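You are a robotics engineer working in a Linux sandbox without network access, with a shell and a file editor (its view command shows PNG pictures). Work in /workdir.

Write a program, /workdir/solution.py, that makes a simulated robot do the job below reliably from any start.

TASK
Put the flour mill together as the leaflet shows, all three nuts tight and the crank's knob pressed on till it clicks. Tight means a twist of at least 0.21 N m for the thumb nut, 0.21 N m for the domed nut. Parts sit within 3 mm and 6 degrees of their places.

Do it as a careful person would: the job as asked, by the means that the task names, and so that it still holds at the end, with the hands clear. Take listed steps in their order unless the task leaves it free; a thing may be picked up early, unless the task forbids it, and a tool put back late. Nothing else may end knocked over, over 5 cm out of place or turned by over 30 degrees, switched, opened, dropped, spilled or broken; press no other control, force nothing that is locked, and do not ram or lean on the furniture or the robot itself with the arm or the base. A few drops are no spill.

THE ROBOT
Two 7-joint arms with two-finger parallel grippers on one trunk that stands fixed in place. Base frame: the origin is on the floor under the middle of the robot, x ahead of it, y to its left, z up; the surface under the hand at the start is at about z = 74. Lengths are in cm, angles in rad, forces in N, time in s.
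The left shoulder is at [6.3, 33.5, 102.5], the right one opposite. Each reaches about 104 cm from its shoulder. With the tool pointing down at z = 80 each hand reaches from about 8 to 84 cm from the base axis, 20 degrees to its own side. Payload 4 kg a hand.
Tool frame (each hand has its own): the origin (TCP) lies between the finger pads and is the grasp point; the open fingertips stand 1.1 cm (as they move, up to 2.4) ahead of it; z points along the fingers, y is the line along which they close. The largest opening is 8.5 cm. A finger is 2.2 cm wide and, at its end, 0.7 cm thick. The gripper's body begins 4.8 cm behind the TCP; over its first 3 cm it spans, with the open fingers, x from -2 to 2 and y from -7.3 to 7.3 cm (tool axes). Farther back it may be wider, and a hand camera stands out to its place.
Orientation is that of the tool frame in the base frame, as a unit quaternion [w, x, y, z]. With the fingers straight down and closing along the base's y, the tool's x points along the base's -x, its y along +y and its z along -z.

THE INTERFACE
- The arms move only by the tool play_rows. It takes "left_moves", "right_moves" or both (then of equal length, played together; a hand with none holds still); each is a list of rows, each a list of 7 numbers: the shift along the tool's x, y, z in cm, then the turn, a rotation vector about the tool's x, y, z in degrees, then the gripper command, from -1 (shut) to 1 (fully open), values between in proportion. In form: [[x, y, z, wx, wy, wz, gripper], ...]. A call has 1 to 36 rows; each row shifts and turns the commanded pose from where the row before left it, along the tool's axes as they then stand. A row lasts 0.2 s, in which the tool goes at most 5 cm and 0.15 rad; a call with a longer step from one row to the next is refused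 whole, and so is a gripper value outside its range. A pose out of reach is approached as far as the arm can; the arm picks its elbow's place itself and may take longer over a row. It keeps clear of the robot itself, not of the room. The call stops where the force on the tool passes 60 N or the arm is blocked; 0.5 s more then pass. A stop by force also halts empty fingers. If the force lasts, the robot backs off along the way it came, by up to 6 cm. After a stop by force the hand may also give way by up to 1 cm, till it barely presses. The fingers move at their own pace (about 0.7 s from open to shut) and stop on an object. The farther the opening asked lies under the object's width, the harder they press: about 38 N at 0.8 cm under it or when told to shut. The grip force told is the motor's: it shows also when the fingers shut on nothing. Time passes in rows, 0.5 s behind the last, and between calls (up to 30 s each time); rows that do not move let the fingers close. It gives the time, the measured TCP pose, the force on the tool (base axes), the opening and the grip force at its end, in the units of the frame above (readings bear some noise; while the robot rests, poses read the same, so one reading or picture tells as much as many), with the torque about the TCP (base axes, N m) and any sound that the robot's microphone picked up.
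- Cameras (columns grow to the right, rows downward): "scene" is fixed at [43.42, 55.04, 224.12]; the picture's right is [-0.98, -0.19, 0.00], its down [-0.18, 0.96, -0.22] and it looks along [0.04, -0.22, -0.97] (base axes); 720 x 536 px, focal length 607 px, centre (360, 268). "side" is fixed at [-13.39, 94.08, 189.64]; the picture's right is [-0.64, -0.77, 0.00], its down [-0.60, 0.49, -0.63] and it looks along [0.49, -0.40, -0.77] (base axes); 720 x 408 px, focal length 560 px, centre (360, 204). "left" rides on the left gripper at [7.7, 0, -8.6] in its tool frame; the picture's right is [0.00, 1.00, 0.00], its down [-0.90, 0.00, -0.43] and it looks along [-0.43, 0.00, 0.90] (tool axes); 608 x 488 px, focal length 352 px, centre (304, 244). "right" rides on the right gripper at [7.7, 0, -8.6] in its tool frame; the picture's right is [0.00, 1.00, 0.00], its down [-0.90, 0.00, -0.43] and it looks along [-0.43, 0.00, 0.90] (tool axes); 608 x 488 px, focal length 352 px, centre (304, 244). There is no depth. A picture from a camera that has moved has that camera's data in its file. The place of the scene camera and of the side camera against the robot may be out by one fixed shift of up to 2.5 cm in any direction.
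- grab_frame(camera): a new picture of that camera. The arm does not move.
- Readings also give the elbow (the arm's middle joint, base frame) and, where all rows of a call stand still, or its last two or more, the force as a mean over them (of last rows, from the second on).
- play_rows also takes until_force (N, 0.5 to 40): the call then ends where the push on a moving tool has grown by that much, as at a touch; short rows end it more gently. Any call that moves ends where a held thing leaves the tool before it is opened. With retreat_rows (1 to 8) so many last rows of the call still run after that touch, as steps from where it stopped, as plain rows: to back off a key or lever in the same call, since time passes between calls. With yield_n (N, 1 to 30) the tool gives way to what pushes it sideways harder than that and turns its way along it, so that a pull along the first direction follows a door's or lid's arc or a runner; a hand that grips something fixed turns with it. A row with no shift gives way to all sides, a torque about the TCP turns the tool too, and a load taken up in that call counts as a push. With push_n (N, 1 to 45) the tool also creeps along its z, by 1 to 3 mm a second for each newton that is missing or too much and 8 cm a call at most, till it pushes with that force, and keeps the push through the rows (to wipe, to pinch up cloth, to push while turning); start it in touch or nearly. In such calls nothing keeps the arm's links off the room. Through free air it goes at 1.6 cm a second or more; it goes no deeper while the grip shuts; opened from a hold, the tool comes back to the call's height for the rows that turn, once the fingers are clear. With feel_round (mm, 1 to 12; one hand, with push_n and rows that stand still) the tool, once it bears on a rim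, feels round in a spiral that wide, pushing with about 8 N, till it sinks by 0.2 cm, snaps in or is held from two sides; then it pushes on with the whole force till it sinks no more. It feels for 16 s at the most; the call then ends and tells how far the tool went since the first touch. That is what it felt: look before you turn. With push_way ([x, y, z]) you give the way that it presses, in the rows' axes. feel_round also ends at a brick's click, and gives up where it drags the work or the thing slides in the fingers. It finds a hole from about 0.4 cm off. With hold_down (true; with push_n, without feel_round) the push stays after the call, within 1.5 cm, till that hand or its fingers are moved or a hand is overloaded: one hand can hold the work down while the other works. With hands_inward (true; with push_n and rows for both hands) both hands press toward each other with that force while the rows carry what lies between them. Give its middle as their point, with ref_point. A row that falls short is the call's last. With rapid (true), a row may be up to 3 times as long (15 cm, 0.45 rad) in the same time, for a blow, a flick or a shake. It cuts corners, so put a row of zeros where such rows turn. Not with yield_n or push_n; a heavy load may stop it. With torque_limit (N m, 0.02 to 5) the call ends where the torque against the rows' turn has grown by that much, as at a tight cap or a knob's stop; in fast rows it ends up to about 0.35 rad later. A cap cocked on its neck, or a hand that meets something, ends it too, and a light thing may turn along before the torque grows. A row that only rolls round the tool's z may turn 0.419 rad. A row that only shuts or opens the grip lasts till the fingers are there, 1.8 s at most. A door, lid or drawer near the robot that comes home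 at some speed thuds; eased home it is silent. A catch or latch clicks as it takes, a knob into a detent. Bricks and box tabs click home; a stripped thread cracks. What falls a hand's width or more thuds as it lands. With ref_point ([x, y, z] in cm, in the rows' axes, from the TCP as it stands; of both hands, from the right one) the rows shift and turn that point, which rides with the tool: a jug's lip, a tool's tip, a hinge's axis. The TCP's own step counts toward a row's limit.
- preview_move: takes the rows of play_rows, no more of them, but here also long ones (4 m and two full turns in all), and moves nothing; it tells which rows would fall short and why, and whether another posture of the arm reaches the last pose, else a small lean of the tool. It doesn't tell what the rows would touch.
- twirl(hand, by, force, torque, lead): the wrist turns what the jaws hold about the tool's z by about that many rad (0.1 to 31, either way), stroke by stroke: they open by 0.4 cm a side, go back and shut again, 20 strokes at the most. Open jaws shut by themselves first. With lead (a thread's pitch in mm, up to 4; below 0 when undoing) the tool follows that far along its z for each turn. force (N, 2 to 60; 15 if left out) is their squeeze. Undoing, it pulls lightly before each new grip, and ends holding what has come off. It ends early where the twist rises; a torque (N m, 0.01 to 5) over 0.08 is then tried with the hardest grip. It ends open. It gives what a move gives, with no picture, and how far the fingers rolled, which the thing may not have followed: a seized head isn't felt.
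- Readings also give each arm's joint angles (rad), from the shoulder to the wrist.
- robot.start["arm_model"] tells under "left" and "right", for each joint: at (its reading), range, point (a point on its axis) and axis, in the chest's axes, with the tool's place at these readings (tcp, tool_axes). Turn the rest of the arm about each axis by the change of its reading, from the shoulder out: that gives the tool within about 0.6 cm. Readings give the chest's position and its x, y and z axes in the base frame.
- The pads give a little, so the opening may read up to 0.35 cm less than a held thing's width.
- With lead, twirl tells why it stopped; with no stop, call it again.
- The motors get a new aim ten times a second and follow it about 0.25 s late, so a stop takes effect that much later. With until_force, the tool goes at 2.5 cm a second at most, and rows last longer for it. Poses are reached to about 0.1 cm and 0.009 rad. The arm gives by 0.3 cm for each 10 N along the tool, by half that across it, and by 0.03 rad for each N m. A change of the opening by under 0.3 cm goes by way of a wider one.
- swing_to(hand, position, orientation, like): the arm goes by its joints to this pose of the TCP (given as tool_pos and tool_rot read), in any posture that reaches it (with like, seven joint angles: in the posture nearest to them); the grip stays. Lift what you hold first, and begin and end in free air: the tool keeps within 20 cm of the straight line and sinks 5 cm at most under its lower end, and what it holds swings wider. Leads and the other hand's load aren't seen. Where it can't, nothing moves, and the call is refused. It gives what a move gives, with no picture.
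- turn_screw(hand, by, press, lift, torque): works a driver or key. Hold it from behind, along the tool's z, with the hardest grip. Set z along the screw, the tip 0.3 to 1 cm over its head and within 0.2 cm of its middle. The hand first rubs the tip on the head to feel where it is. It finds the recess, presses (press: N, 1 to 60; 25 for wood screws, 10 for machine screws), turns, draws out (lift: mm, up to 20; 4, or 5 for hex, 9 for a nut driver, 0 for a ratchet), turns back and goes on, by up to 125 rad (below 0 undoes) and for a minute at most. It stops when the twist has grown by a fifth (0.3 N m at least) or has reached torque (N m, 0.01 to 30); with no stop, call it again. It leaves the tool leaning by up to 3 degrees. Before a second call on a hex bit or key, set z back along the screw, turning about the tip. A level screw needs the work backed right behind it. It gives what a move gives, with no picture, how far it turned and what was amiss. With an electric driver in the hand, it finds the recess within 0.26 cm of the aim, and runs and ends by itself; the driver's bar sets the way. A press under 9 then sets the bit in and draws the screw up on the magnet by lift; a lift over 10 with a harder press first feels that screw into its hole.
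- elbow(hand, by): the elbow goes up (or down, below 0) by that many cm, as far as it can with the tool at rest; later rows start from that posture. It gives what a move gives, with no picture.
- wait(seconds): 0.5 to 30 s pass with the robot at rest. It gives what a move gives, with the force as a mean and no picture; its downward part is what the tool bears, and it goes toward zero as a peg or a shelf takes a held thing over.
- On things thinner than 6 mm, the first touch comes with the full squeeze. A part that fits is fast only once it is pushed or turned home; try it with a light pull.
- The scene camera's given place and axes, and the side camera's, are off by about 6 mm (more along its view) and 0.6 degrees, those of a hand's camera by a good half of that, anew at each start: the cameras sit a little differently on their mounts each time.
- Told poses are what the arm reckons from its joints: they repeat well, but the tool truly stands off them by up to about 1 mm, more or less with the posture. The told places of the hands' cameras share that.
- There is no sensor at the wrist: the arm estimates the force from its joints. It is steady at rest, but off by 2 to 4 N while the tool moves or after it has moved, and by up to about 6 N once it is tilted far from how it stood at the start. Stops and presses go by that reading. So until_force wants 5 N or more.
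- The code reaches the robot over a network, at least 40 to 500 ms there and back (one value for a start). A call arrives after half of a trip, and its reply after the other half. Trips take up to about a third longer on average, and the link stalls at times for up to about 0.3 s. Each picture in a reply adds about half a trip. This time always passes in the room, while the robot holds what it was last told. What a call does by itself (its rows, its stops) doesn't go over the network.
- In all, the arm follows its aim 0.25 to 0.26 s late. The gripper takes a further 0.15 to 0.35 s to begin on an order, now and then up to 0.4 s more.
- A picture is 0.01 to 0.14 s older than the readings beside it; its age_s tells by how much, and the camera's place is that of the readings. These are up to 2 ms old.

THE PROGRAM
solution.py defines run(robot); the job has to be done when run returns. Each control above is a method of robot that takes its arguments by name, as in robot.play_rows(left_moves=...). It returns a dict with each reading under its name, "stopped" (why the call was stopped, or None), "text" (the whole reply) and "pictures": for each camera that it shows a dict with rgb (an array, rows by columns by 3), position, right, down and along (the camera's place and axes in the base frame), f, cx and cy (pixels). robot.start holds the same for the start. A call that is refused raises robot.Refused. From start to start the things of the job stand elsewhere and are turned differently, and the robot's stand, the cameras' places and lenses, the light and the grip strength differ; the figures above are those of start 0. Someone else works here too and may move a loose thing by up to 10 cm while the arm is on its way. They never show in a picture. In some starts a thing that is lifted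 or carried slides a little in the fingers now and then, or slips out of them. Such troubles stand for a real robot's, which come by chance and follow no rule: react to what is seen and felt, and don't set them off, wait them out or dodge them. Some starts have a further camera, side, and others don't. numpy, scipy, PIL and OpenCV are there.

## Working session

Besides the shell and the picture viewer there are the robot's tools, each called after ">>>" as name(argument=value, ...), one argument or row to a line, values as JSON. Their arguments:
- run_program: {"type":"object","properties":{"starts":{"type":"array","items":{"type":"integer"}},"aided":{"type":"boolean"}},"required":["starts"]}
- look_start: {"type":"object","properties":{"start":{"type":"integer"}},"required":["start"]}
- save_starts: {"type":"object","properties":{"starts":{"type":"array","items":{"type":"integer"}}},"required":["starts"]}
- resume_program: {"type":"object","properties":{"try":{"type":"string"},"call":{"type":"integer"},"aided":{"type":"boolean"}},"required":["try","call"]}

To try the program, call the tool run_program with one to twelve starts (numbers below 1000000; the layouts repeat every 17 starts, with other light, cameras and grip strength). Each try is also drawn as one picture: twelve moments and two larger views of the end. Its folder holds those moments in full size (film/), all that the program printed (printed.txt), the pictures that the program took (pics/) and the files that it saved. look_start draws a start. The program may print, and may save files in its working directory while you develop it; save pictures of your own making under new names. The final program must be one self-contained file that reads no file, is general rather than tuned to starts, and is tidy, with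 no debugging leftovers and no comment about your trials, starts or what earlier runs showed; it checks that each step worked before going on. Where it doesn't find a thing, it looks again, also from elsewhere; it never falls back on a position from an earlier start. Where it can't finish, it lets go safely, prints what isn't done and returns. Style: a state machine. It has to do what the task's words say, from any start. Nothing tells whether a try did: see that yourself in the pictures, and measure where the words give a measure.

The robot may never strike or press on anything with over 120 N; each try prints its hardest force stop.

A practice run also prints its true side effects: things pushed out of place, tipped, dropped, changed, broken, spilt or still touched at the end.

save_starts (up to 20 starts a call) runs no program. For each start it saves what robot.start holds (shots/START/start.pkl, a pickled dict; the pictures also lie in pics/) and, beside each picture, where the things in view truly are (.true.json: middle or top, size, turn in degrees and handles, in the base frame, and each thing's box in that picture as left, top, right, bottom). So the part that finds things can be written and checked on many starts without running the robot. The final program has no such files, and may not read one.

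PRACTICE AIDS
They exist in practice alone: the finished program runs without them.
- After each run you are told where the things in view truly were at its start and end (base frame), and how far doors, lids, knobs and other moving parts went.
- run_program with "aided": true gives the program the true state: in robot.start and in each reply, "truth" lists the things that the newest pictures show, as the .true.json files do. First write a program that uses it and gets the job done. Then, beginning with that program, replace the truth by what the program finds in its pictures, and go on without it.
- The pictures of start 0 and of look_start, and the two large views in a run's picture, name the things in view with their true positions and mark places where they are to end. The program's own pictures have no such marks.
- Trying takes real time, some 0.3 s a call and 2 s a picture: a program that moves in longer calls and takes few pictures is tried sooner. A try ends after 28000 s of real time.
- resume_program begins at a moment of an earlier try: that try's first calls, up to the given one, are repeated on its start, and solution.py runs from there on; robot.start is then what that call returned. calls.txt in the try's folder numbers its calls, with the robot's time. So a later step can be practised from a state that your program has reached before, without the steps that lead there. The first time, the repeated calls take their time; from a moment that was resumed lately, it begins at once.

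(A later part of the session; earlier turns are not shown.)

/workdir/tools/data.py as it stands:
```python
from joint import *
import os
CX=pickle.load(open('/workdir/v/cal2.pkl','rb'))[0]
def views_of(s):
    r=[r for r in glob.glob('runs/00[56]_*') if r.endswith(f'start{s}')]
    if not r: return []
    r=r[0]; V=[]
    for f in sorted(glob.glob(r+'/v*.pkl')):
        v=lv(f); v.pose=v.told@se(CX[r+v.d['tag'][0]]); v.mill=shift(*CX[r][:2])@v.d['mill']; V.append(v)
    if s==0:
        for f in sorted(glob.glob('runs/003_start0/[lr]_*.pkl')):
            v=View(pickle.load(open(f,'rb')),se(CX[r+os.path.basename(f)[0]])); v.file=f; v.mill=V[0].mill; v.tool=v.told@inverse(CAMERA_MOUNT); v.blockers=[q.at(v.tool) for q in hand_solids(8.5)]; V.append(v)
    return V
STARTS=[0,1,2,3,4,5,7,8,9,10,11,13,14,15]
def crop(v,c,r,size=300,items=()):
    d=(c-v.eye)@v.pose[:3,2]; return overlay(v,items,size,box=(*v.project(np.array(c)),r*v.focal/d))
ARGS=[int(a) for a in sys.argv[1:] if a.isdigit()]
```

```bash
cd /workdir && sed -n 260,510p src/70_job.py; cat exp/dbg.py; cat tools/build.sh tools/ed.py tools/par.sh
```

```text
        for offset, degrees in trials[:30]:
            self.goal = shift(*offset) @ goal @ turn('z', degrees)
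            self.hand.follow([shift(*0.3 * self.way) @ self.hand.aimed] * 2 + [self.tool_at(caught + 0.25)] * 2)
            self.advance(0.85)
            if self.height < caught - 0.25:
                return
        raise Setback('it does not go on')

    # ---- the states

    def survey(self):
        """Finds the mill, calibrates the hand cameras on it and finds all parts."""
        self.tray = self.mill = rough_mill(View(self.link.robot.start['pictures']['scene']))
        if self.mill is None:
            raise Setback('the tray does not show')
        first = self.views_of(self.left, [OVERVIEW])
        for view in first:
            self.tray = self.mill = sweep(view, MILL, self.mill, (6, 6, 0, 0, 0, 4), (0.25, 1), pivot=self.mill)
        views = [first + self.views_of(self.left, LOOKOUTS['left']), self.views_of(self.right, LOOKOUTS['right'])]
        self.calibrate(views)
        self.identify(views[0] + views[1], self.parts)
        self.surveyed = True
        return State.CHOOSE

    def choose(self):
        """Takes the next step of the leaflet, unless another part has to be moved first."""
        if not self.loose:
            return State.FINISH
        if not self.the(SPINDLE).fitted:
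            finished = [solid.at(self.mill @ part.seat) for part in self.parts[2:] for solid in part.kind.shape.solids]
            for self.part in self.loose[1:]:
                if (self.part.pose is not None and clearance(finished, self.part.centre[None], enough=15) < 15
                        and not self.planner(finished).start and self.planner().start):
                    return State.APPROACH
        self.part = self.loose[0]
        return State.SEARCH if self.part.pose is None else State.APPROACH

    def search(self):
        """Looks for the part round where it was last seen, and then all over the table."""
        part = self.part
        self.surveyed, part.pose = False, None
        if part.last_seen is not None and part.setbacks % 3:
            x, y, _ = moved(inverse(self.tray), part.last_seen)
            lookouts = [((x + dx, y + dy, BOARD), 30, None, (5, 15, 25, 35)) for dx in (-5, 5) for dy in (-5, 5)]
            self.identify(self.views_of(self.hand, lookouts), [part])
        if part.pose is None:
            hands = self.hand, self.other(self.hand)
            self.identify([view for hand in hands for view in self.views_of(hand, LOOKOUTS[hand.name])], self.loose)
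        self.surveyed = True
        if self.part.pose is None:
            raise Setback('it is nowhere to be seen')
        return State.APPROACH

    def approach(self):
        """Chooses a grasp, hovers over the part and looks at it closely."""
        planner = self.planner()
        self.move = planner.next_move(aside=self.part is not self.loose[0])
        if self.part is self.loose[0]:
            outline = thinned(self.part.kind.shape.points, 150)
            neighbour, gap = self.nearest(moved(self.part.pose, outline) if planner.seat and self.move.hand is None
                                          else (moved(self.seat, outline) + self.lane[:, None]).reshape(-1, 3))
            if gap < (0.4 if self.move.hand else 6):
                self.part = neighbour
                self.move = self.planner().next_move(aside=True)
        if self.move.hand is None:
            raise Setback('no grasp suits it')
        part = self.part
        self.use(self.move.hand)
        option = self.move.option
        planned = part.pose @ option.grasp.tool
        self.hand.travel(shift(z=HOVER) @ planned, self.obstacles(self.hand), option.posture, option.opening)
        part.last_seen = part.centre
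        pose = self.measure(self.hand.look(), part, part.pose)
        if pose is None:
            raise Setback('it is no longer where it was')
        part.pose = pose
        return State.PICK if distance(planned, pose @ option.grasp.tool) < 0.6 else State.APPROACH

    def pick(self):
        hand, part, grasp = self.hand, self.part, self.move.option.grasp
        tool = part.pose @ grasp.tool
        hand.move(shift(z=HOVER - 1) @ tool)
        if hand.slide(tool, 0.5, until_force=8) and distance(hand.pose, tool) > 0.25:
            raise Setback('the fingers met something')
        hand.move(tool)
        hand.grip(0)
        self.held = inverse(hand.pose) @ part.pose
        self.held[1, 3] = inverse(grasp.tool)[1, 3]
        if not self.holds():
            raise Setback('the fingers missed it')
        part.pose = None
        hand.move(shift(z=HOVER) @ hand.pose, step=1.2)
        self.inspect_load(hand.look())
        return State.CARRY if self.move.target is None else State.SET_DOWN

    def set_down(self):
        """Rests the part on a free spot of the tray, to take it anew."""
        hand = self.hand
        tool, posture = self.bring(self.move.target, STRAIGHT_UP)
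        target = tool @ self.held
        hand.travel(shift(z=HOVER) @ tool, self.obstacles(hand), posture)
        self.inspect_load(hand.look())
        tool = target @ inverse(self.held)
        if not hand.slide(shift(z=0.6) @ tool, 0.5, until_force=8):
            hand.slide(shift(z=-0.1) @ tool, 0.12, until_force=TOUCH)
        self.let_go(HOVER * UP)
        self.part.pose = target
        self.part.moves += 1
        if self.part.moves > 6:
            raise Setback('it does not come to rest as it should')
        return State.CHOOSE

    def carry(self):
        """Brings the part before its seat, and measures both in one picture."""
        hand, part = self.hand, self.part
        tool, posture = self.bring(self.seat, self.lane)
        spin = inverse(self.seat) @ tool @ self.held
        hover = shift(*self.lane[-1]) @ tool
        mouth = self.seat[:3, 3] + self.way * part.stroke + np.mgrid[-0.6:0.7:0.6, -0.6:0.7:0.6, -2.4:0.1:0.8].reshape(3, -1).T
        solids, choices = self.obstacles(hand), []
        for reach, yaw in [(0, 0), *itertools.product((2.5, 4.5, 6.5), range(0, 360, 45))]:
            aside = shift(*moved(turn('z', yaw), [reach, 0, 0])) @ hover
            bent = hand.chain.polished(posture, aside)
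            shown = hand.prospect(aside).shows(mouth, [solid.at(aside @ self.held) for solid in part.kind.shape.solids], 20)
            if reach == 0 or np.isfinite(hand.chain.strain(bent)) and hand.gaps(np.linspace(bent, posture, 5), solids).min() > 1:
                choices.append((shown.mean() - 0.02 * reach, aside, bent))
        _, aside, bent = max(choices, key=lambda each: each[0])
        hand.travel(aside, solids, bent)
        view = hand.look()
        self.inspect_load(view)
        self.track(view)
        self.lead_in = self.sight(view)
        self.goal = self.seat @ spin
        return State.INSERT

    def sight(self, view):
        """How far the mouth of the seat is seen to lie off its nominal place."""
        part = self.part
        mouth = self.seat[:3, 3] + self.way * part.stroke
        if part.kind is DRAWER:
            return 0.15 * UP
        if part.on_spindle:
            spindle = self.the(SPINDLE)
            foot = placed(self.mill, spindle.pose[:3, 3])
            screens = self.screens([spindle])
            guess = sweep(view, SPINDLE.shape, spindle.pose, (0, 0, 0, 3, 3, 0), (1, 0.25), screens, foot)
            pose, support = fit([view], SPINDLE.shape, guess, (0.01, 0.01, 0.005, 0.5, 0.5, 2), screens, (4, 3, 2), foot)
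            if support > 0.25:
                spindle.pose = pose
            seen = moved(spindle.pose, SPINDLE.shape.high * UP)
        else:
            if part.kind is KNOB:
                shape, pose = CRANK.shape, self.the(CRANK).pose
            elif part.kind is SPINDLE:
                shape, pose = BEARING.shape, self.the(BEARING).pose
            else:
                shape, pose = (HOLE if part.kind is BEARING else ROD_TIP), shift(*mouth)
            screens = [solid.at(view.tool @ self.held) for solid in part.kind.shape.solids]
            fitted, support = fit([view], shape, pose, (0.1, 0.1, 0.005, 0.01, 0.01, 0.5), screens, (4, 3, 2))
            seen = moved(fitted @ inverse(pose), mouth) if support > 0.3 else mouth
        return (seen - mouth) * [1, 1, 0]

    def insert(self):
        hand, part = self.hand, self.part
        hand.move(shift(*self.lane[-1] - self.way * part.stroke) @ self.tool_at(part.stroke))
        hand.move(self.tool_at(part.stroke + 1))
        hand.slide(self.tool_at(part.stroke + 0.5))
        if part.kind in NUTS or part.kind is KNOB:
            while self.height > 0 and self.advance(0.7):
                pass
            return State.TIGHTEN if part.kind in NUTS else State.PRESS
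        while self.height > 0.25:
            if not any(self.advance(min(1.2, self.height + 0.1)) for _ in range(2)):
                self.peck()
        if part.kind is DRAWER:
            return State.SHUT
        self.advance(0.7)
        return State.RELEASE

    def shut(self):
        """Lets go of a drawer that stands ajar, and pushes it home by its knob."""
        hand, part = self.hand, self.part
        tool = self.tool_at(0)
        tool[2, 3] = PLINTH + 1.2 + tip_reach(0)
        self.let_go(self.way * 5.5)
        hand.grip(0)
        hand.move(shift(*self.way * 5.2) @ tool)
        hand.slide(shift(*self.way * 0.8) @ tool, 0.3)
        hand.slide(shift(*self.way * -0.3) @ tool, 0.1, until_force=TOUCH)
        part.pose = shift(*self.way * -DRAWER_AJAR) @ self.seat
        hand.move(shift(*self.way * 6 + HOVER * UP) @ hand.pose)
        return State.CHECK

    def tighten(self):
        hand = self.hand
        pose = hand.pose @ self.held
        hand.push(-UP, 5)
        for _ in range(4):
            reply = self.link.call('twirl', hand=hand.name, by=31, force=15, torque=0.35, lead=PITCH)
            hand.opening = hand.width
            hand.look()
            if reply['stopped']:
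                break
        return State.RELEASE

    def press(self):
        for force in (10, 20, 30):
            self.hand.push(-UP, force, [self.hand.pose] * 8)
        self.hand.slide(shift(z=0.3) @ self.hand.pose)
        return State.RELEASE

    def release(self):
        part = self.part
        self.let_go(self.way * (3 if part.kind is DRAWER else max(part.stroke + 2, HOVER)))
        return State.CHECK

    def check(self):
        part = self.part
        view, screens = self.hand.look(), self.screens([part, self.the(SPINDLE)])
        self.track(view)
        pose = settled(part.kind, part.pose)
        pose[2, 3] = self.seat[2, 3]
        pose, support = fit([view], part.kind.shape, pose, (0.15, 0.15, 0.01, 0.1, 0.1, 3), screens)
        part.pose, part.fitted = pose, True
        return State.CHOOSE

    def recover(self):
        if self.part is None:
            return State.FINISH
        self.part.setbacks += 1
        if self.part.setbacks > 2 or self.held is not None and self.holds():
            return State.END
        self.held, self.hand.load = None, np.zeros((0, 4))
        self.hand.grip(self.move.option.opening)
        self.hand.slide(shift(z=HOVER) @ self.hand.pose)
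        return State.SEARCH

    def finish(self):
        for hand in self.hands:
            self.park(hand)
        return State.END


def run(robot):
    Job(robot).run()


# ======== debug wrapper
import pickle, time, traceback, sys
np.set_printoptions(suppress=True,precision=2,linewidth=200)
_D=dict(n=0,job=None,calls=0,state='')
_log=open('log.txt','w'); _full=open('full.txt','w'); _fits=open('fits.pkl','wb')
def log(*a): print(*a,file=_log,flush=True)
def _m(p):
    j=_D['job']; return moved(inverse(j.mill),p) if j and j.mill is not None else np.array(p)
def _name(shape): return next((k for k,v in globals().items() if v is shape or getattr(v,'shape',None) is shape),'?')
_call=Link.call
def _c(self,control,**a):
    _D['calls']+=1
    r=_call(self,control,**a)
    if control=='grab_frame': _D['truth']=r.get('truth'); return r
    print('#',_D['calls'],control,r['text'],file=_full,flush=True)
    h=a.get('hand') or ('left' if 'left_moves' in a else 'right'); hand=getattr(_D['job'],h)
    o={k:v for k,v in a.items() if k not in('left_moves','right_moves','position','orientation','like','hand','push_way')}
    rows=a.get(h+'_moves'); known=('left','right','chest','time_s','stopped','text','pictures','truth')
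    log(f"  #{_D['calls']} {r['time_s']:.0f}s {h[0]} {control[:5]}{len(rows) if rows else ''}",o or '',_m(hand.pose[:3,3]),'F',np.round(hand.read('ft_force')).astype(int),'w',hand.width,
        ('part %s'%_m((hand.pose@_D['job'].held)[:3,3])) if _D['job'].held is not None else '','TOUCH' if 'as much as was asked' in (r['stopped'] or '') else r['stopped'] or '',{k:v for k,v in r.items() if not k.startswith(known)} or '')
    return r
Link.call=_c
_look=Hand.look
def _l(self):
    v=_look(self); _D['n']+=1; v.n=_D['n']; j=_D['job']; t=_D.get('truth'); t=t.get('things') if isinstance(t,dict) else t
    pickle.dump(dict(png=cv2.imencode('.png',v.rgb)[1],told=v.told,pose=v.pose,focal=v.focal,middle=v.middle,tag=self.name[0]+_D['state'],width=self.width,mill=j.mill,truth=t,held=j.held),open(f"v{v.n:03d}.pkl",'wb'))
    log(f"  look v{v.n} call {_D['calls']}",*[f"TRUE {_m(x['centre'])} yaw {x['yaw']} tilt {x['tilt']} z {x['foot_top_z']}" for x in t or [] if j.part and j.part.kind.name in x['name']])
    return v
Hand.look=_l
_fit=fit
def fit(views,shape,pose,spreads,solids=(),*a,**k):
    p,s=_fit(views,shape,pose,spreads,solids,*a,**k); who=sys._getframe(1).f_code.co_name
    if who=='refit': who=sys._getframe(2).f_code.co_name
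    if who!='sightings':
        log(f"    fit {who} {_name(shape)} sup {s:.2f} c {_m(moved(p,shape.centre))} d {moved(p,shape.centre)-moved(pose,shape.centre)} rot {np.degrees(rotation_between(pose,p)).round(1)} yaw {heading(p):.1f} tilt {angle(p[:3,2],UP):.1f}")
        pickle.dump((views[-1].n,_D['state'],who,_name(shape),pose,p,s),_fits); _fits.flush()
    return p,s
def _wrap(name):
    f=getattr(Job,name)
    def g(self):
        _D['job']=self; _D['state']=name
        log(f"{name.upper()} {self.part.kind.name if self.part else ''} cpu {time.process_time():.0f}")
        try: r=f(self)
        except Setback as e: log('!! SETBACK',name,self.part.kind.name if self.part else '',e); raise
        except Exception: log('!! '+traceback.format_exc()); raise
        if name=='approach' and self.move: m=self.move; log(f"    move {m.hand.name} cost {m.cost:.1f} fam {m.option.grasp.family[1:]} w {m.option.grasp.width} spin {m.option.grasp.spin} open {m.option.opening:.1f} ->",None if m.target is None else (_m(m.target[:3,3]),round(heading(m.target)),round(angle(m.target[:3,2],UP))))
        if name in('survey','search'):
            for p in self.parts:
                if not p.fitted: log('    found',p.kind.name,None if p.pose is None else (_m(p.centre),round(angle(p.pose[:3,2],UP)),round(getattr(p,'score',0),2)))
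        if name in('survey','search','check','set_down'):
            pickle.dump(dict(mill=self.mill,tray=self.tray,corr=[h.correction for h in self.hands],poses=[p.pose for p in self.parts],fitted=[p.fitted for p in self.parts],read={k:v for k,v in self.link.readings.items() if k!='pictures'},arm=self.link.robot.start['arm_model']),open(f"s{_D['calls']:04d}.pkl",'wb'))
        return r
    setattr(Job,name,g)
for _s in State:
    if _s is not State.END: _wrap(_s.name.lower())
#!/bin/bash
cd /workdir; cat src/*.py exp/dbg.py $1 > solution.py; python -c "import ast;ast.parse(open('solution.py').read())"; date
def edit(f,*pairs):
    s=open(f).read()
    for a,b in pairs:
        assert a in s,(f,a)
        s=s.replace(a,b)
    open(f,'w').write(s)
def between(f,a,b,new):
    s=open(f).read(); i=s.index(a); j=s.index(b,i+1) if b else len(s)
    open(f,'w').write(s[:i]+new+s[j:])
#!/bin/bash
# par.sh tool [flags]: runs the tool on all saved layouts in two processes
export OMP_NUM_THREADS=1 OPENBLAS_NUM_THREADS=1; t=$1; shift
python tools/$t.py 0 1 2 3 4 5 7 "$@" > /tmp/a.txt 2>&1 & python tools/$t.py 8 9 10 11 13 14 15 "$@" >/tmp/b.txt 2>&1; wait; cat /tmp/a.txt /tmp/b.txt
```

```bash
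cd /workdir && cat tools/sim.py tools/vw.py; tail -25 runs/010_start1/log.txt | cut -c1-220; grep -n -B6 "refused" runs/010_start16/log.txt | cut -c1-200 | head -60
```

```text
"""kinematic dry run: python tools/sim.py STARTS"""
import off,types,time,traceback
from data import *
from find1 import KN
G=vars(off)
class Fake:
    Refused=KeyError
    def __init__(s,st):
        s.start=st; s.r={k:v for k,v in st.items() if k!='pictures'}; s.n=0; s.looks=0; s.notes=[]
    def hand(s,h): return getattr(s.job,h)
    def T(s,h): return s.hand(h).chain.links(np.array([s.r[h+'_joint angles']]))[2][0]
    def set(s,h,q):
        s.r=dict(s.r); s.r[h+'_joint angles']=list(q); T=s.T(h); s.r[h+'_tool_pos']=T[:3,3]; s.r[h+'_tool_rot']=quaternion(T); s.r['stopped']=None; s.r['text']=''
        c=s.hand(h).chain
        if min((q-c.low).min(),(c.high-q).min())<0: s.note('limit')
        return s.r
    def note(s,t):
        t=f'{t}:{s.job.part.kind.name[:5] if s.job.part else ""}:{s.state}'
        if t not in s.notes: s.notes.append(t)
    def swing_to(s,hand,like,**k): s.n+=1; return s.set(hand,np.array(like))
    def play_rows(s,left_moves=None,right_moves=None,**k):
        s.n+=1; h='left' if left_moves else 'right'; H=s.hand(h); T=s.T(h); q=np.array(s.r[h+'_joint angles']); j=s.job; stop=None
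        for row in left_moves or right_moves:
            T=T@shift(*row[:3])@twist(np.radians(row[3:6])); q=H.chain.polished(q,T); s.set(h,q)
            if distance(T,s.T(h))>.2: s.note('short')
            if s.state=='insert' and j.height<0.01 and 'until_force' in k: stop='touch'; break
        L=H.load; H.load=np.zeros((0,4)); op=H.opening; H.opening=0
        g=H.gaps(q[None],j.obstacles(H,j.part))[0]; H.load=L; H.opening=op
        if g<-.12: s.note(f'hit{g:.1f}')
        w=(row[6]+1)/2*WIDEST
        if w<.01: w=j.move.option.grasp.width if (s.state=='pick' or j.held is not None) and H is j.hand else getattr(j,'fake_width',0)
        s.r[h+'_gripper_width']=w; s.r['stopped']=stop; s.r['text']='click' if s.state=='press' else ''
        return s.r
    def twirl(s,hand,**k): s.r['stopped']='tight'; return s.r
    def wait(s,**k): return s.r
    def grab_frame(s,camera):
        s.looks+=1; C=s.T(camera)@CAMERA_MOUNT
        return dict(pictures={camera:dict(s.start['pictures'][camera],position=C[:3,3],right=C[:3,0],down=C[:3,1],along=C[:3,2])})
G['fit']=lambda v,sh,p,*a,**k:(p,.9); G['sweep']=lambda v,sh,p,*a,**k:p; G['likeness']=lambda *a:.9
def setup(s):
    st=pickle.load(open(f'shots/{s%17}/start.pkl','rb')); R=Fake(st); j=R.job=Job(R); j.tray=j.mill=views_of(s)[0].mill; j.surveyed=True; R.state=''
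    for h in('left','right'): j.link.readings=R.set(h,np.array(st[h+'_joint angles']))
    for n,p in pickle.load(open(f'v/found{s}.pkl','rb')):
        if p is not None: next(q for q in j.parts if q.kind is KN[n] and q.pose is None).pose=settled(KN[n],p)
    j.the(SPINDLE).pose=j.mill@shift(2.7,-17.2,75.2)
    if s==10: j.the(DOMED_NUT).pose=j.mill@shift(13,-28,76.2)@turn('x',180)
    return R,j
def go(R,j,tag):
    t0=time.time(); state=State.CHOOSE; o=''
    while state is not State.END:
        R.state=state.name.lower()
        try: state=getattr(j,R.state)()
        except Setback as e: o+=f' !!{R.state} {j.part.kind.name}: {e}'; break
        if state is State.PICK: m=j.move; o+=f" {j.part.kind.name[:3]}{'' if j.part is j.loose[0] else '*'}:{m.hand.name[0]}{m.option.grasp.family[3]}"
    print(tag,f'{time.time()-t0:.0f}s calls {R.n} looks {R.looks}',o if '-v' in sys.argv or '!!' in o else '',*R.notes,flush=True)
if __name__=='__main__':
    for s in ARGS: go(*setup(s),s)
from off import *
r=glob.glob(f'runs/{int(sys.argv[1]):03d}_start{sys.argv[2]}')[0]; ims=[]
F=[]; f=open(r+'/fits.pkl','rb')
try:
    while 1: F.append(pickle.load(f))
except EOFError: pass
for a in sys.argv[3:]:
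    n=int(re.match(r'\d+',a)[0]); v=lv(f'{r}/v{n:03d}.pkl'); it={x[3]+x[2]:(getattr(globals()[x[3]],'shape',globals()[x[3]]),x[5],()) for x in sorted(F,key=lambda x:x[6]) if x[0]==n}
    it=list(it.values())
    if 'm' in a: it.append((MILL,v.d['mill'],()))
    ims.append(label(overlay(v,it,500,box=None if 'z' in a else (304,244,304),dots='n' not in a),f"{n} {v.d['tag']}"))
show(ims,min(3,len(ims)))
  #247 460s r swing  [  3.95 -50.18 114.48] F [ 0  3 -1] w 5.72   
  #248 462s r swing  [ -7.66 -66.14 114.27] F [0 0 0] w 5.72   
  #249 465s r swing  [-18.29 -70.55 112.07] F [2 0 0] w 5.72   
  #250 466s l play_1  [-18.37  28.49 112.01] F [ 0  0 -1] w 3.15   
  #251 469s l swing  [-6.   44.67 82.98] F [ 0 -1  1] w 3.15   
  look v43 call 252 TRUE [-6.37 45.39 75.5 ] yaw 125.0 tilt 0 z [74.0, 77.0]
    fit measure WORM sup 0.50 c [-6.26 45.4  75.49] d [-0.06  0.08  0.  ] rot [-0.   0.   1.1] yaw 35.0 tilt 0.0
    fit measure WORM sup 0.50 c [-6.27 45.41 75.49] d [ 0.04 -0.02 -0.  ] rot [-0.   0.   1.1] yaw 34.9 tilt 0.0
    move left cost 6.4 fam (0, 0, -35, 1.15) w 2.4 spin 255 open 3.2 -> None
PICK feed worm cpu 55
  #253 470s l play_2  [-6.02 44.73 82.02] F [0 0 0] w 3.15   
  #254 473s l play_11 {'until_force': 8} [-6.01 44.75 77.05] F [-1  1  1] w 3.15   
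  #255 474s l play_2  [-6.02 44.75 77.05] F [-1  1  0] w 3.15   
  #256 476s l play_1  [-6.02 44.73 77.03] F [-1  1  0] w 2.56   
  #257 478s l play_7  [-6.03 44.72 83.05] F [-2  0 -2] w 2.56 part [-6.27 45.39 80.02]  
  look v44 call 258 TRUE [-6.27 45.39 81.5 ] yaw 125.0 tilt 0 z [80.0, 83.0]
    fit inspect_load WORM sup 0.46 c [-6.27 45.45 81.52] d [0.   0.07 0.  ] rot [ 0. -0. -0.] yaw 35.0 tilt 0.2
    fit inspect_load WORM sup 0.46 c [-6.27 45.45 81.52] d [0.   0.07 0.  ] rot [ 0. -0. -0.] yaw 35.0 tilt 0.2
    fit inspect_load WORM sup 0.43 c [-6.35 45.63 82.01] d [-0.03  0.12 -0.02] rot [-0.1  0.1 -0.2] yaw 34.9 tilt 10.3
CARRY feed worm cpu 55
  #259 480s l swing  [-5.96 44.47 96.98] F [-2  0 -2] w 2.56 part [-6.2  45.2  93.95]  
  #260 482s l swing  [  8.21  42.51 110.64] F [-2  1 -1] w 2.56 part [  8.99  44.46 108.31]  
  #261 485s l swing  [ 17.25  27.77 118.88] F [-2  3  0] w 2.56 part [ 19.07  29.39 116.92]  
!! SETBACK carry feed worm swing_to was refused: it found no way there; nothing moved
RECOVER feed worm cpu 55
99-  #70 145s l swing  [ -2.02  26.   104.01] F [ 1  0 -1] w 5.62 part [  0.35  26.   101.02]  
100-  #71 147s l swing  [ -2.1   -2.78 108.81] F [ 1  1 -1] w 5.62 part [ -0.29  -4.31 105.82]  
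101-  #72 149s l swing  [-16.72 -25.27 113.27] F [-1 -1  0] w 5.62 part [-16.32 -27.59 110.27]  
102-  look v22 call 73 TRUE [11.    3.95 75.7 ] yaw 179.0 tilt 0 z [74.0, 77.5] TRUE [-16.41 -27.55 111.4 ] yaw -170.0 tilt 5 z [109.2, 113.6]
103-  #74 154s r swing  [-13.78 -36.9  115.24] F [0 0 0] w 8.51 part [-14.21 -35.29 111.8 ]  
104-  look v23 call 75 TRUE [11.    3.95 75.7 ] yaw 179.0 tilt 0 z [74.0, 77.5] TRUE [-16.31 -27.45 111.4 ] yaw -170.0 tilt 5 z [109.2, 113.6]
105:!! swing_to was refused: it found no way there; nothing moved
--
130-    fit inspect_load BEARING sup 0.60 c [  6.66 -39.81  82.48] d [ 0.04 -0.03  0.  ] rot [0. 0. 0.] yaw 0.1 tilt 0.0
131-    fit inspect_load BEARING sup 0.62 c [  6.7  -39.83  82.55] d [ 0.01 -0.01 -0.03] rot [0.1 0.2 0. ] yaw 0.1 tilt 2.8
132-  #97 197s l swing  [-16.27 -27.19 115.13] F [ 1  1 -1] w 3.03 part [-16.28 -27.55 110.83]  
133-  look v26 call 98 TRUE [-16.31 -27.55 112.  ] yaw -54.0 tilt 0 z [110.8, 113.2]
134-  #99 202s r swing  [-13.97 -32.72 114.25] F [0 0 0] w 8.51 part [-14.78 -28.56 113.43]  
135-  look v27 call 100 TRUE [-16.31 -27.55 112.  ] yaw -54.0 tilt 0 z [110.8, 113.2]
136:!! swing_to was refused: it found no way there; nothing moved
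--
157-    fit inspect_load SPINDLE sup 0.65 c [  2.94 -17.23  91.22] d [-0.02  0.06 -0.06] rot [-0.  -0.7  1. ] yaw 0.4 tilt 0.9
158-  #117 237s l swing  [-16.27 -27.6  118.15] F [ 0 -1 -1] w 1.18 part [-16.25 -27.59 102.42]  
159-  look v30 call 118 TRUE [-16.31 -27.65 112.  ] yaw -170.0 tilt 0 z [102.4, 121.6]
160-  #119 240s r swing  [-24.18 -50.34 110.  ] F [ 0 -2  0] w 8.51 part [-27.15 -41.4   97.42]  
161-  #120 242s r swing  [-16.36 -40.58 115.25] F [0 0 1] w 8.51 part [-16.27 -26.36 108.56]  
162-  look v31 call 121 TRUE [-16.31 -27.65 112.  ] yaw -170.0 tilt 0 z [102.4, 121.6]
163:!! swing_to was refused: it found no way there; nothing moved
--
222-  #169 338s l swing  [-16.33 -27.75 113.27] F [ 1 -1 -1] w 2.41 part [-16.36 -27.62 110.49]  
223-  look v39 call 170 TRUE [-16.31 -27.65 112.  ] yaw 83.0 tilt 0 z [110.5, 113.5]
224-  #171 341s r swing  [-27.25 -52.54  96.74] F [ 3 -1  2] w 8.51 part [-27.86 -52.1   94.05]  
225-  #172 344s r swing  [-27.89 -39.42 103.81] F [1 2 0] w 8.51 part [-29.08 -37.35 102.37]  
226-  #173 347s r swing  [-14.47 -33.09 112.04] F [0 0 0] w 8.51 part [-14.87 -30.33 112.08]  
227-  look v40 call 174 TRUE [-16.31 -27.55 112.  ] yaw 83.0 tilt 0 z [110.5, 113.5]
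228:!! swing_to was refused: it found no way there; nothing moved
--
255-  #196 390s l swing  [  5.18   4.02 102.87] F [1 0 0] w 4.66 part [  5.16   3.63 100.37]  
256-  #197 393s l swing  [-16.26 -27.38 113.78] F [0 0 1] w 4.66 part [-16.28 -27.77 111.28]  
257-  look v43 call 198 TRUE [-16.31 -27.65 112.  ] yaw -134.0 tilt 16 z [110.3, 113.7]
258-  #199 396s r swing  [-24.75 -46.5  108.76] F [ 0 -1  2] w 8.51 part [-25.16 -45.24 106.6 ]  
259-  #200 399s r swing  [-16.35 -33.83 115.19] F [ 1  1 -1] w 8.51 part [-16.35 -31.72 113.78]  
260-  look v44 call 201 TRUE [-16.31 -27.65 112.  ] yaw -134.0 tilt 16 z [110.3, 113.7]
261:!! swing_to was refused: it found no way there; nothing moved
--
285-  #220 435s l swing  [-13.52  28.64 104.02] F [ 0  0 -1] w 5.88 part [-13.53  28.62  99.73]  
286-  #221 438s l swing  [ -5.05   0.6  108.79] F [ 0 -1 -1] w 5.88 part [ -5.06   0.61 104.5 ]  
287-  #222 441s l swing  [-16.31 -27.54 113.55] F [ 2 -1 -1] w 5.88 part [-16.31 -27.56 109.26]  
288-  look v47 call 223 TRUE [-16.41 -27.65 111.9 ] yaw -68.0 tilt 0 z [109.2, 114.7]
289-  #224 445s r swing  [-14.3  -35.15 115.19] F [-1  0 -1] w 8.51 part [-15.32 -31.43 113.32]  
290-  look v48 call 225 TRUE [-16.41 -27.65 111.9 ] yaw -68.0 tilt 0 z [109.2, 114.7]
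291:!! swing_to was refused: it found no way there; nothing moved
--
323-  #250 492s l play_1  [  2.26 -31.02  86.07] F [ 0 -2  0] w 2.0   
324-  #251 494s l play_7  [  2.29 -30.84  92.03] F [ 1 -1 -1] w 2.0 part [  2.6  -30.89  81.17]  
325-  look v51 call 252 TRUE [  2.69 -24.55  81.1 ] yaw -90.0 tilt 0 z [75.2, 87.0] TRUE [  2.59 -30.95  87.1 ] yaw -90.0 tilt 2 z [81.1, 93.1]
326-    fit inspect_load PILLAR sup 0.38 c [  2.56 -30.88  87.06] d [ 0.03  0.04 -0.  ] rot [ 0. -0. -0.] yaw -0.0 tilt 0.7
327-    fit inspect_load PILLAR sup 0.38 c [  2.56 -30.88  87.06] d [ 0.03  0.04 -0.  ] rot [ 0. -0. -0.] yaw -0.0 tilt 0.7
328-    fit inspect_load PILLAR sup 0.50 c [  2.94 -30.94  86.87] d [ 0.01 -0.01  0.  ] rot [-0.  -0.1  0. ] yaw -0.0 tilt 0.7
329:!! pillar swing_to was refused: it found no way there; nothing moved
```

View /workdir/v/b.png

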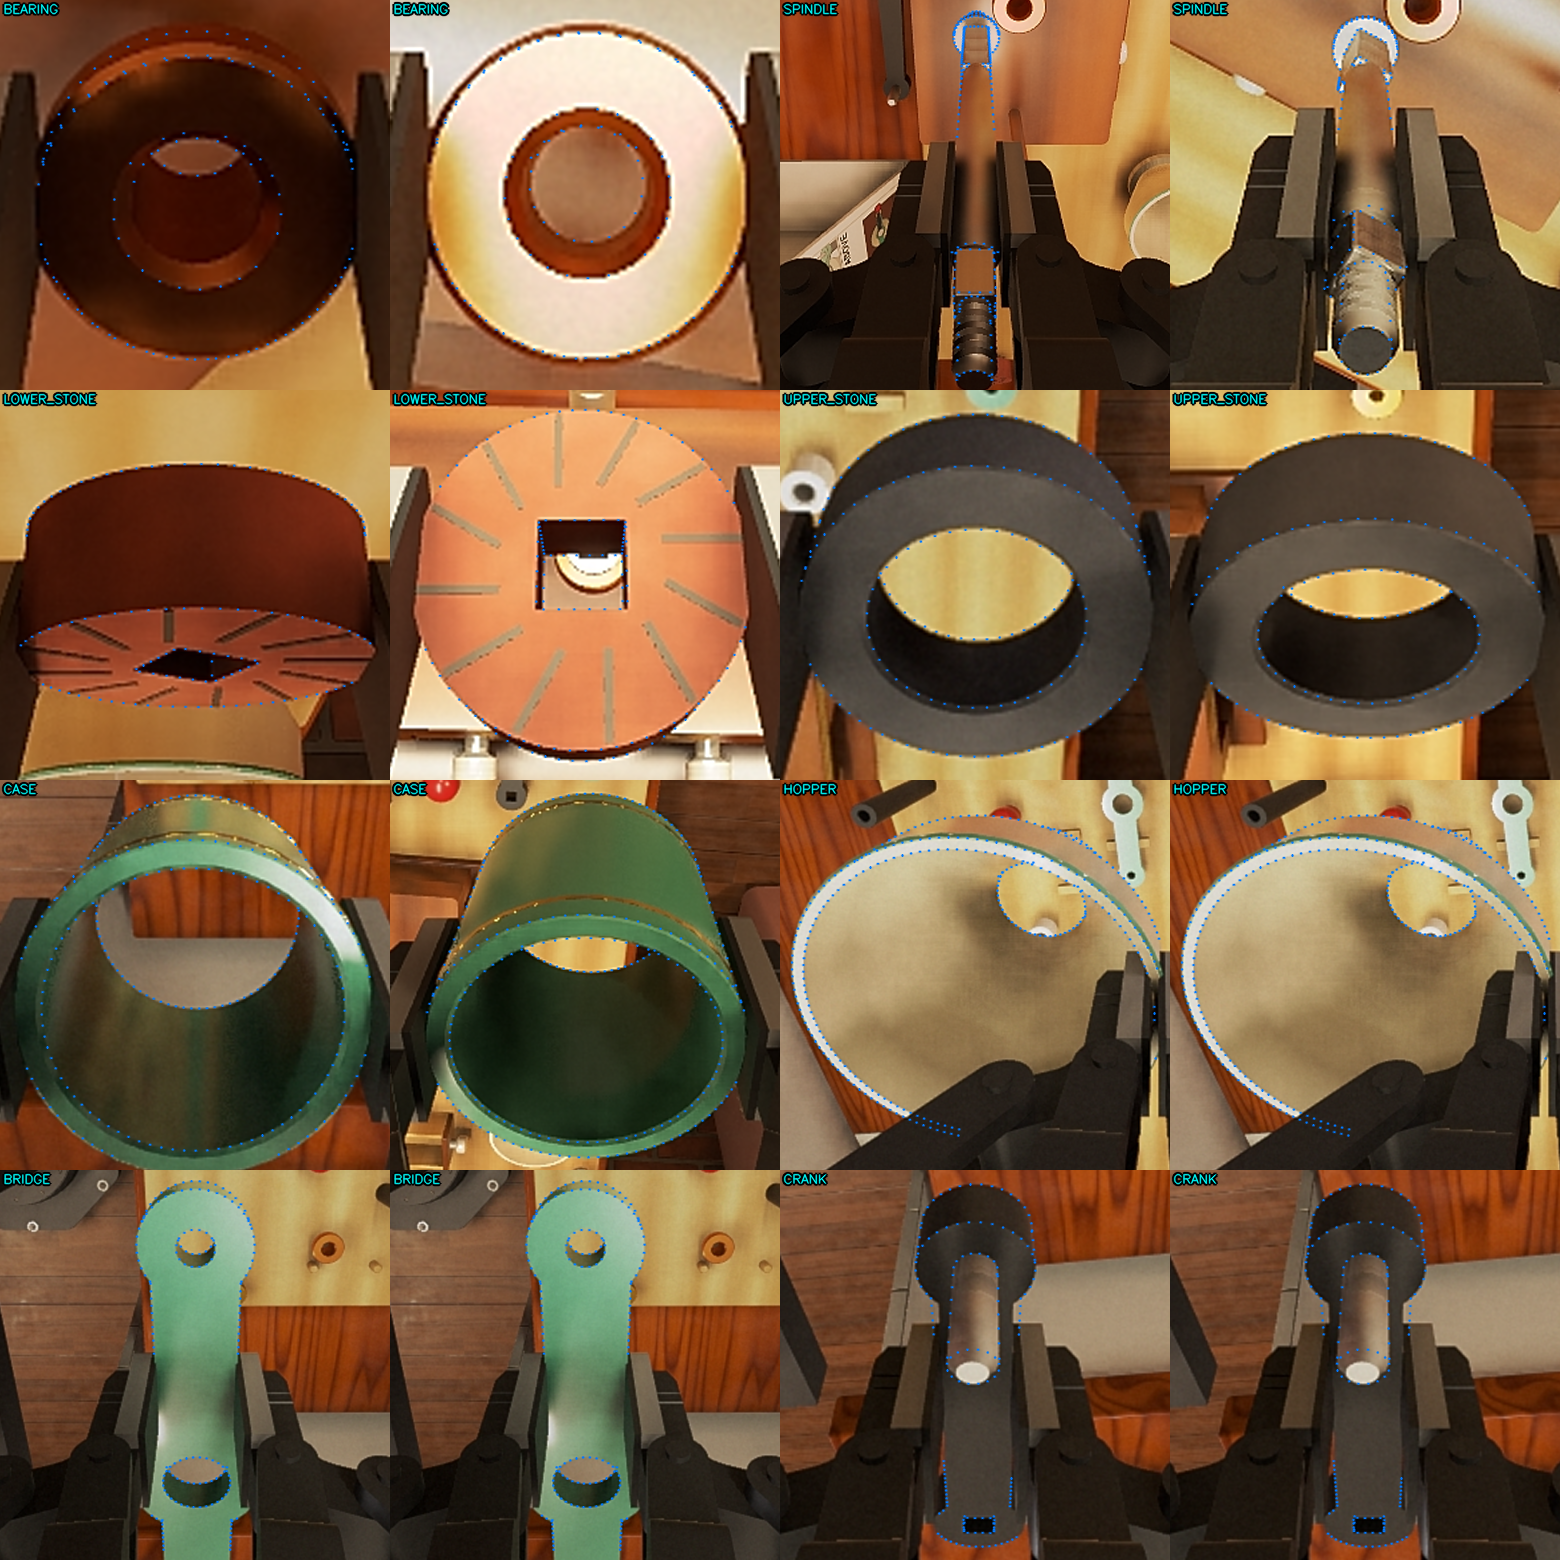

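View /workdir/start0/pics/000_scene.png

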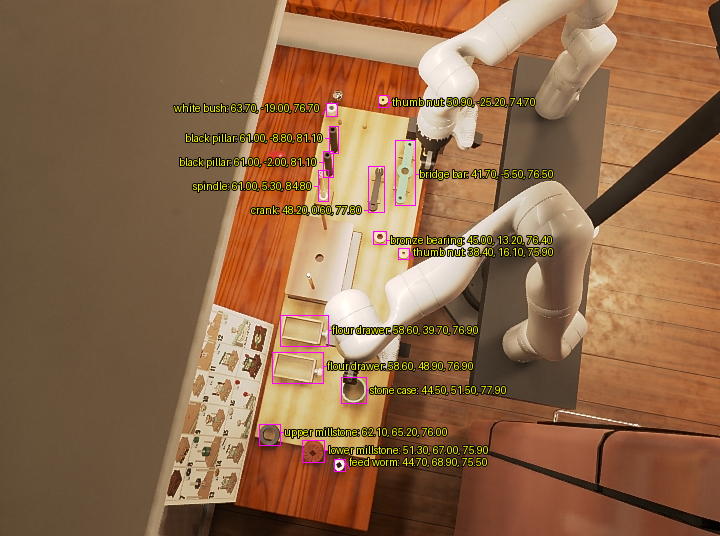

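```bash
cd /workdir && cat exp/present.py | head -30; cat tools/off.py; cat tools/data.py | head -40; sed -n 1,40p tools/find1.py; grep -n "INSERT feed worm" -A28 runs/010_start3/log.txt | cut -c1-200
```

```text
def present(self):
    for part in [p for i,p in enumerate(self.parts) if i not in (1,10,14)]:
      try:
        self.part=part
        if part.pose is None: continue
        for _ in range(2):
            P=self.planner(); (h,_,_),o=min(P.start.items(),key=lambda e:e[1].cost); self.move=Move(0,h,o,part.pose); self.use(h)
            h.travel(shift(z=HOVER)@part.pose@o.grasp.tool,self.obstacles(h),o.posture,o.opening)
            _D['state']='hover '+part.kind.name
            pose=self.measure(h.look(),part,part.pose)
            if pose is not None: break
            part.last_seen=part.centre; part.setbacks=1; self.search()
        part.pose=pose; self.pick(); back=h.pose; bq=h.read('joint angles'); g=self.other(h)
        c=moved(self.held,part.kind.shape.centre); C=np.array([42,0,112.])
        T=np.array([turn('z',y)@back for y in range(0,360,20)]); T[:,:3,3]=C-T[:,:3,:3]@c
        cost,Q=h.reach(T[:,None],self.solids()); cost+=3*np.abs(T[:,1,1])+3*T[:,1,2]*(1 if h is self.left else -1)
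        h.travel(T[cost.argmin()],self.obstacles(h),Q[cost.argmin()]); _D['state']='own '+part.kind.name; h.look()
        pose=h.pose@self.held; pts=moved(pose,thinned(part.kind.shape.points,60)); sol=self.obstacles(g)+[s.at(pose) for s in part.kind.shape.solids]; b=hand_balls(WIDEST)
        for el in (90,125):
            K=[turn('z',y)@turn('y',180-el)@turn('z',r) for y in range(0,360,15) for r in range(0,360,45)]
            T=np.array([placed(k,C-k[:3,2]*(13.5+part.kind.shape.size*.55)) for k in K])@inverse(CAMERA_MOUNT)
            cost,Q=g.reach(T[:,None],sol); cost[clearance(sol,moved(T,b[:,:3]),b[:,3])<1.0]=np.inf
            for i in np.flatnonzero(np.isfinite(cost)): cost[i]-=8*g.prospect(T[i]).shows(pts,h.solids()).mean()
            if np.isfinite(cost.min()):
                try: g.travel(T[cost.argmin()],sol,Q[cost.argmin()],WIDEST)
                except Setback as e: log('!!',e); continue
                _D['state']='side '+part.kind.name; g.look(); pickle.dump(pose,open(f"p{_D['n']:03d}.pkl",'wb'))
        g.travel(PARKED[g.name],sol)
        h.travel(back,self.obstacles(h),bq); h.slide(shift(z=-HOVER)@back,.4,until_force=8); self.let_go(HOVER*UP)
import glob,pickle,sys,re,json
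for f in sorted(glob.glob('/workdir/src/*.py')): exec(compile(open(f).read(),f,'exec'))
np.set_printoptions(suppress=True,precision=3,linewidth=170)
def lv(f):
    d=pickle.load(open(f,'rb')); T=d['told']
    v=View(dict(right=T[:3,0],down=T[:3,1],along=T[:3,2],position=T[:3,3],rgb=cv2.imdecode(d['png'],1),f=d['focal'],cx=d['middle'][0]+.5,cy=d['middle'][1]+.5))
    v.pose=d['pose']; v.d=d; v.tool=T@inverse(CAMERA_MOUNT); v.file=f
    if 'width' in d: v.blockers=[s.at(v.tool) for s in hand_solids(d['width'])]
    return v
def overlay(v,items,size=600,pad=15,box=None,dots=True):
    P=[v.trace(s,p,sol)[1] for s,p,sol in items]; P=np.vstack(P) if P else np.zeros((0,2))
    if box is None:
        if len(P): c=(P.min(0)+P.max(0))/2; r=(P.max(0)-P.min(0)).max()/2+pad
        else: c=np.array([304,244]); r=304
    else: c=np.array(box[:2]); r=box[2]
    k=size/2/r; A=np.array([[k,0,size/2-k*c[0]],[0,k,size/2-k*c[1]]])
    im=cv2.warpAffine(v.rgb,A,(size,size),flags=cv2.INTER_CUBIC)
    if dots:
      for p in P: cv2.circle(im,tuple(np.round((A@[*p,1])*8).astype(int)),8 if size>=400 else 5,(0,120,255),-1,cv2.LINE_AA,3)
    return im
def label(im,t): cv2.putText(im,t,(3,13),0,.42,(0,0,0),3,cv2.LINE_AA); cv2.putText(im,t,(3,13),0,.42,(0,255,255),1,cv2.LINE_AA); return im
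def show(ims,cols=3,out='/workdir/v/a.png'):
    ims=list(ims); ims+=[ims[0]*0]*(-len(ims)%cols)
    cv2.imwrite(out,np.vstack([np.hstack(ims[i:i+cols]) for i in range(0,len(ims),cols)])[...,::-1])
def truth(s):
    T={}
    for f in glob.glob(f'/workdir/shots/{s%17}/pics/*.true.json'):
        for t in json.load(open(f))['things']: T[(t['name'],tuple(t['centre']))]=t
    return list(T.values())
from joint import *
import os
CX=pickle.load(open('/workdir/v/cal2.pkl','rb'))[0]
def views_of(s):
    r=[r for r in glob.glob('runs/00[56]_*') if r.endswith(f'start{s}')]
    if not r: return []
    r=r[0]; V=[]
    for f in sorted(glob.glob(r+'/v*.pkl')):
        v=lv(f); v.pose=v.told@se(CX[r+v.d['tag'][0]]); v.mill=shift(*CX[r][:2])@v.d['mill']; V.append(v)
    if s==0:
        for f in sorted(glob.glob('runs/003_start0/[lr]_*.pkl')):
            v=View(pickle.load(open(f,'rb')),se(CX[r+os.path.basename(f)[0]])); v.file=f; v.mill=V[0].mill; v.tool=v.told@inverse(CAMERA_MOUNT); v.blockers=[q.at(v.tool) for q in hand_solids(8.5)]; V.append(v)
    return V
STARTS=[0,1,2,3,4,5,7,8,9,10,11,13,14,15]
def crop(v,c,r,size=300,items=()):
    d=(c-v.eye)@v.pose[:3,2]; return overlay(v,items,size,box=(*v.project(np.array(c)),r*v.focal/d))
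ARGS=[int(a) for a in sys.argv[1:] if a.isdigit()]
from data import *
import time,types
KN={'flour drawer':DRAWER,'bronze bearing':BEARING,'lower millstone':LOWER_STONE,'feed worm':WORM,'upper millstone':UPPER_STONE,'stone case':CASE,'hopper':HOPPER,'black pillar':PILLAR,'bridge bar':BRIDGE,'white bush':BUSH,'thumb nut':THUMB_NUT,'crank':CRANK,'dn':DOMED_NUT,'kn':KNOB}
for s in (ARGS if __name__=="__main__" else []):
    V=[v for v in views_of(s) if '003' not in v.file[:9]]; mill=V[0].mill; sol=[q.at(mill) for q in MILL.solids[:2]+ROOM[6:7]]
    t0=time.time(); F=Finder(V,mill,sol); T=truth(s)
    P=[types.SimpleNamespace(kind=k,n=n,pose=None) for n,k in KN.items() for _ in range(2 if k in(DRAWER,PILLAR,THUMB_NUT) else 1)]
    F.find(P,[q.at(mill@shift(2.7,-17.2,75.2)) for q in SPINDLE.shape.solids]+[q.at(mill) for q in STAND.solids]); o=''
    for p in P:
        if p.pose is None: o+=f' [{p.n} MISSING]'; continue
        c=moved(p.pose,p.kind.shape.centre); o+=f' {p.score*100:.0f}'; tilt=angle(p.pose[:3,2],UP)
        t=min([t for t in T if t['name']==p.n],key=lambda t:np.linalg.norm(t['centre']-c),default=None)
        if t and (np.linalg.norm(t['centre']-c)>.35 or abs(tilt-t['tilt'])>4): o+=f" [{p.n} {(c-t['centre']).round(1)} {tilt:.0f}/{t['tilt']}]"
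        if not t: o+=f'({tilt:.0f})'
    print(s,f'{time.time()-t0:.0f}s',o); pickle.dump([(p.n,p.pose) for p in P],open(f'v/found{s}.pkl','wb'))
444:INSERT feed worm cpu 71
445-  #264 481s r play_2  [ -0.96  -0.35 105.69] F [ 0  0 -2] w 2.55 part [ -0.19  -0.1  102.72]  
446-  #265 482s r play_2  [ -0.91  -0.38 104.13] F [ 1  0 -2] w 2.55 part [ -0.11  -0.13 101.17]  
447-  #266 483s r play_2  [ -0.9   -0.35 103.63] F [-1 -1 -2] w 2.55 part [ -0.1   -0.1  100.67]  
448-  #267 486s r play_7 {'until_force': 7.0} [ -0.94  -0.35 102.5 ] F [-1 -3 -2] w 2.55 part [-0.14 -0.1  99.54]  
449-  #268 488s r play_6 {'until_force': 7.0} [ -0.91  -0.3  101.33] F [ 0  0 -2] w 2.55 part [-0.11 -0.05 98.37]  
450-  #269 489s r play_6 {'until_force': 7.0} [ -0.95  -0.34 100.33] F [ 0 -1  1] w 2.55 part [-0.18 -0.09 97.36]  
451-  #270 491s r play_7 {'until_force': 7.0} [ -0.9   -0.29 100.3 ] F [-1 -2  0] w 2.55 part [-0.09 -0.04 97.34] TOUCH 
452-  #271 493s r play_7 {'until_force': 7.0} [ -0.88  -0.32 100.3 ] F [ 1 -1  0] w 2.55 part [-0.08 -0.08 97.34] TOUCH 
453-  #272 494s r play_4  [ -0.92  -0.36 100.54] F [-1  0 -1] w 2.55 part [-0.12 -0.12 97.58]  
454-  #273 496s r play_5 {'until_force': 7.0} [ -0.94  -0.37 100.29] F [-1  1  3] w 2.55 part [-0.13 -0.14 97.33]  
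455-  #274 497s r play_4  [ -0.96  -0.34 100.3 ] F [1 0 3] w 2.55 part [-0.18 -0.11 97.33]  
456-  #275 499s r play_5 {'until_force': 7.0} [ -0.95  -0.34 100.3 ] F [-1  0  0] w 2.55 part [-0.16 -0.09 97.34] TOUCH 
457-  #276 501s r play_4  [ -0.87  -0.33 100.53] F [ 0  0 -2] w 2.55 part [-0.1  -0.07 97.56]  
458-  #277 502s r play_5 {'until_force': 7.0} [ -0.83  -0.37 100.3 ] F [ 0 -1  3] w 2.55 part [-0.04 -0.09 97.34]  
459-  #278 504s r play_4  [ -0.91  -0.3  100.32] F [-1 -1  2] w 2.55 part [-0.12 -0.07 97.35]  
460-  #279 505s r play_5 {'until_force': 7.0} [ -0.94  -0.31 100.32] F [ 0 -2  1] w 2.55 part [-0.15 -0.06 97.36] TOUCH 
461-  #280 507s r play_4  [ -1.03  -0.42 100.49] F [ 0 -1 -2] w 2.55 part [-0.26 -0.18 97.52]  
462-  #281 508s r play_5 {'until_force': 7.0} [ -0.92  -0.36 100.3 ] F [-1 -2  5] w 2.55 part [-0.12 -0.1  97.34]  
463-  #282 510s r play_4  [ -0.91  -0.34 100.31] F [-1 -1  3] w 2.55 part [-0.11 -0.09 97.35]  
464-  #283 512s r play_5 {'until_force': 7.0} [ -0.94  -0.31 100.33] F [-1  0  1] w 2.55 part [-0.14 -0.06 97.37] TOUCH 
465-  #284 513s r play_4  [ -0.95  -0.37 100.51] F [-2 -1 -2] w 2.55 part [-0.19 -0.15 97.53]  
466-  #285 515s r play_5 {'until_force': 7.0} [ -0.87  -0.4  100.31] F [-1  0  4] w 2.55 part [-0.08 -0.15 97.35]  
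467-  #286 516s r play_4  [ -0.89  -0.45 100.33] F [0 0 3] w 2.55 part [-0.14 -0.17 97.36]  
468-  #287 518s r play_5 {'until_force': 7.0} [ -0.85  -0.41 100.33] F [ 0 -2  0] w 2.55 part [-0.1  -0.1  97.36] TOUCH 
469-  #288 519s r play_4  [ -0.9   -0.34 100.47] F [ 0 -1 -3] w 2.55 part [-0.1  -0.15 97.5 ]  
470-  #289 521s r play_5 {'until_force': 7.0} [ -0.87  -0.27 100.3 ] F [-1 -2  6] w 2.55 part [-0.04 -0.07 97.34]  
471-  #290 522s r play_4  [ -1.06  -0.28 100.32] F [1 0 3] w 2.55 part [-0.27 -0.03 97.36]  
472-  #291 524s r play_5 {'until_force': 7.0} [ -1.    -0.3  100.32] F [-1 -1  0] w 2.55 part [-0.22 -0.06 97.35] TOUCH 
```

```bash
cd /workdir && for n in 271 273 274; do grep -A4 "^# $n " runs/010_start3/full.txt | cut -c1-420 | head -4; done; cat runs/0{07,08,09,10}*/full.txt | grep "^# " | sed -E 's/^# [0-9]+ //; s/[0-9.]+/N/g' | cut -c1-300| sort | uniq -c | sort -rn | head -20
```

```text
# 271 play_rows time_s: 492.9
left_tool_pos: [35.04, 60.91, 111.93]
left_tool_rot: [-0.002, 1.0, 0.001, -0.002]
left_ft_force: [0.4, 2.0, -0.7]
# 273 play_rows time_s: 495.9
left_tool_pos: [35.03, 60.91, 111.94]
left_tool_rot: [-0.002, 1.0, 0.001, -0.002]
left_ft_force: [0.4, 2.9, 0.2]
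# 274 play_rows time_s: 497.3
left_tool_pos: [35.03, 60.91, 111.93]
left_tool_rot: [-0.002, 1.0, 0.001, -0.002]
left_ft_force: [-0.2, 2.9, 0.3]
   1083 swing_to time_s: N
   1019 play_rows time_s: Ncat: 'runs/009*/full.txt': No such file or directory
```

```bash
cd /workdir && grep -A24 "^# 273 " runs/010_start3/full.txt | tail -10 | cut -c1-420; cat runs/0{07,08,10}*/full.txt | grep -vE "^(#|left_|right_|chest)" | sed -E 's/-?[0-9.]+/N/g' | cut -c1-300| sort | uniq -c | sort -rn | head -12
```

```text
right_joint angles: [1.087, 0.85, 0.0, 0.864, 0.513, 1.044, 2.138]
right_elbow: [21.19, -5.21, 130.21]
right joints allow a turn about the tool's z of: [5.76, -1.047]
chest position: [-0.01, -0.01, 102.49]
chest axes: [[1.0, 0.0, 0.0001], [0.0, 1.0, 0.0], [-0.0001, 0.0, 1.0]]
# 274 play_rows time_s: 497.3
left_tool_pos: [35.03, 60.91, 111.93]
left_tool_rot: [-0.002, 1.0, 0.001, -0.002]
left_ft_force: [-0.2, 2.9, 0.3]
left_moment: [-0.38, -0.05, -0.14]
    877 left joints allow a turn about the tool's z of: [N, N]
    142 right joints allow a turn about the tool's z of: [N, N]
     89 stopped in row N (left hand): the force on the tool changed by as much as was asked; the commanded pose now lies on the row's line, as far along as the tool got
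     19 stopped in row N (right hand): the force on the tool changed by as much as was asked; the commanded pose now lies on the row's line, as far along as the tool got
      1 the left tool went since the first touch: [N, N, N]
```

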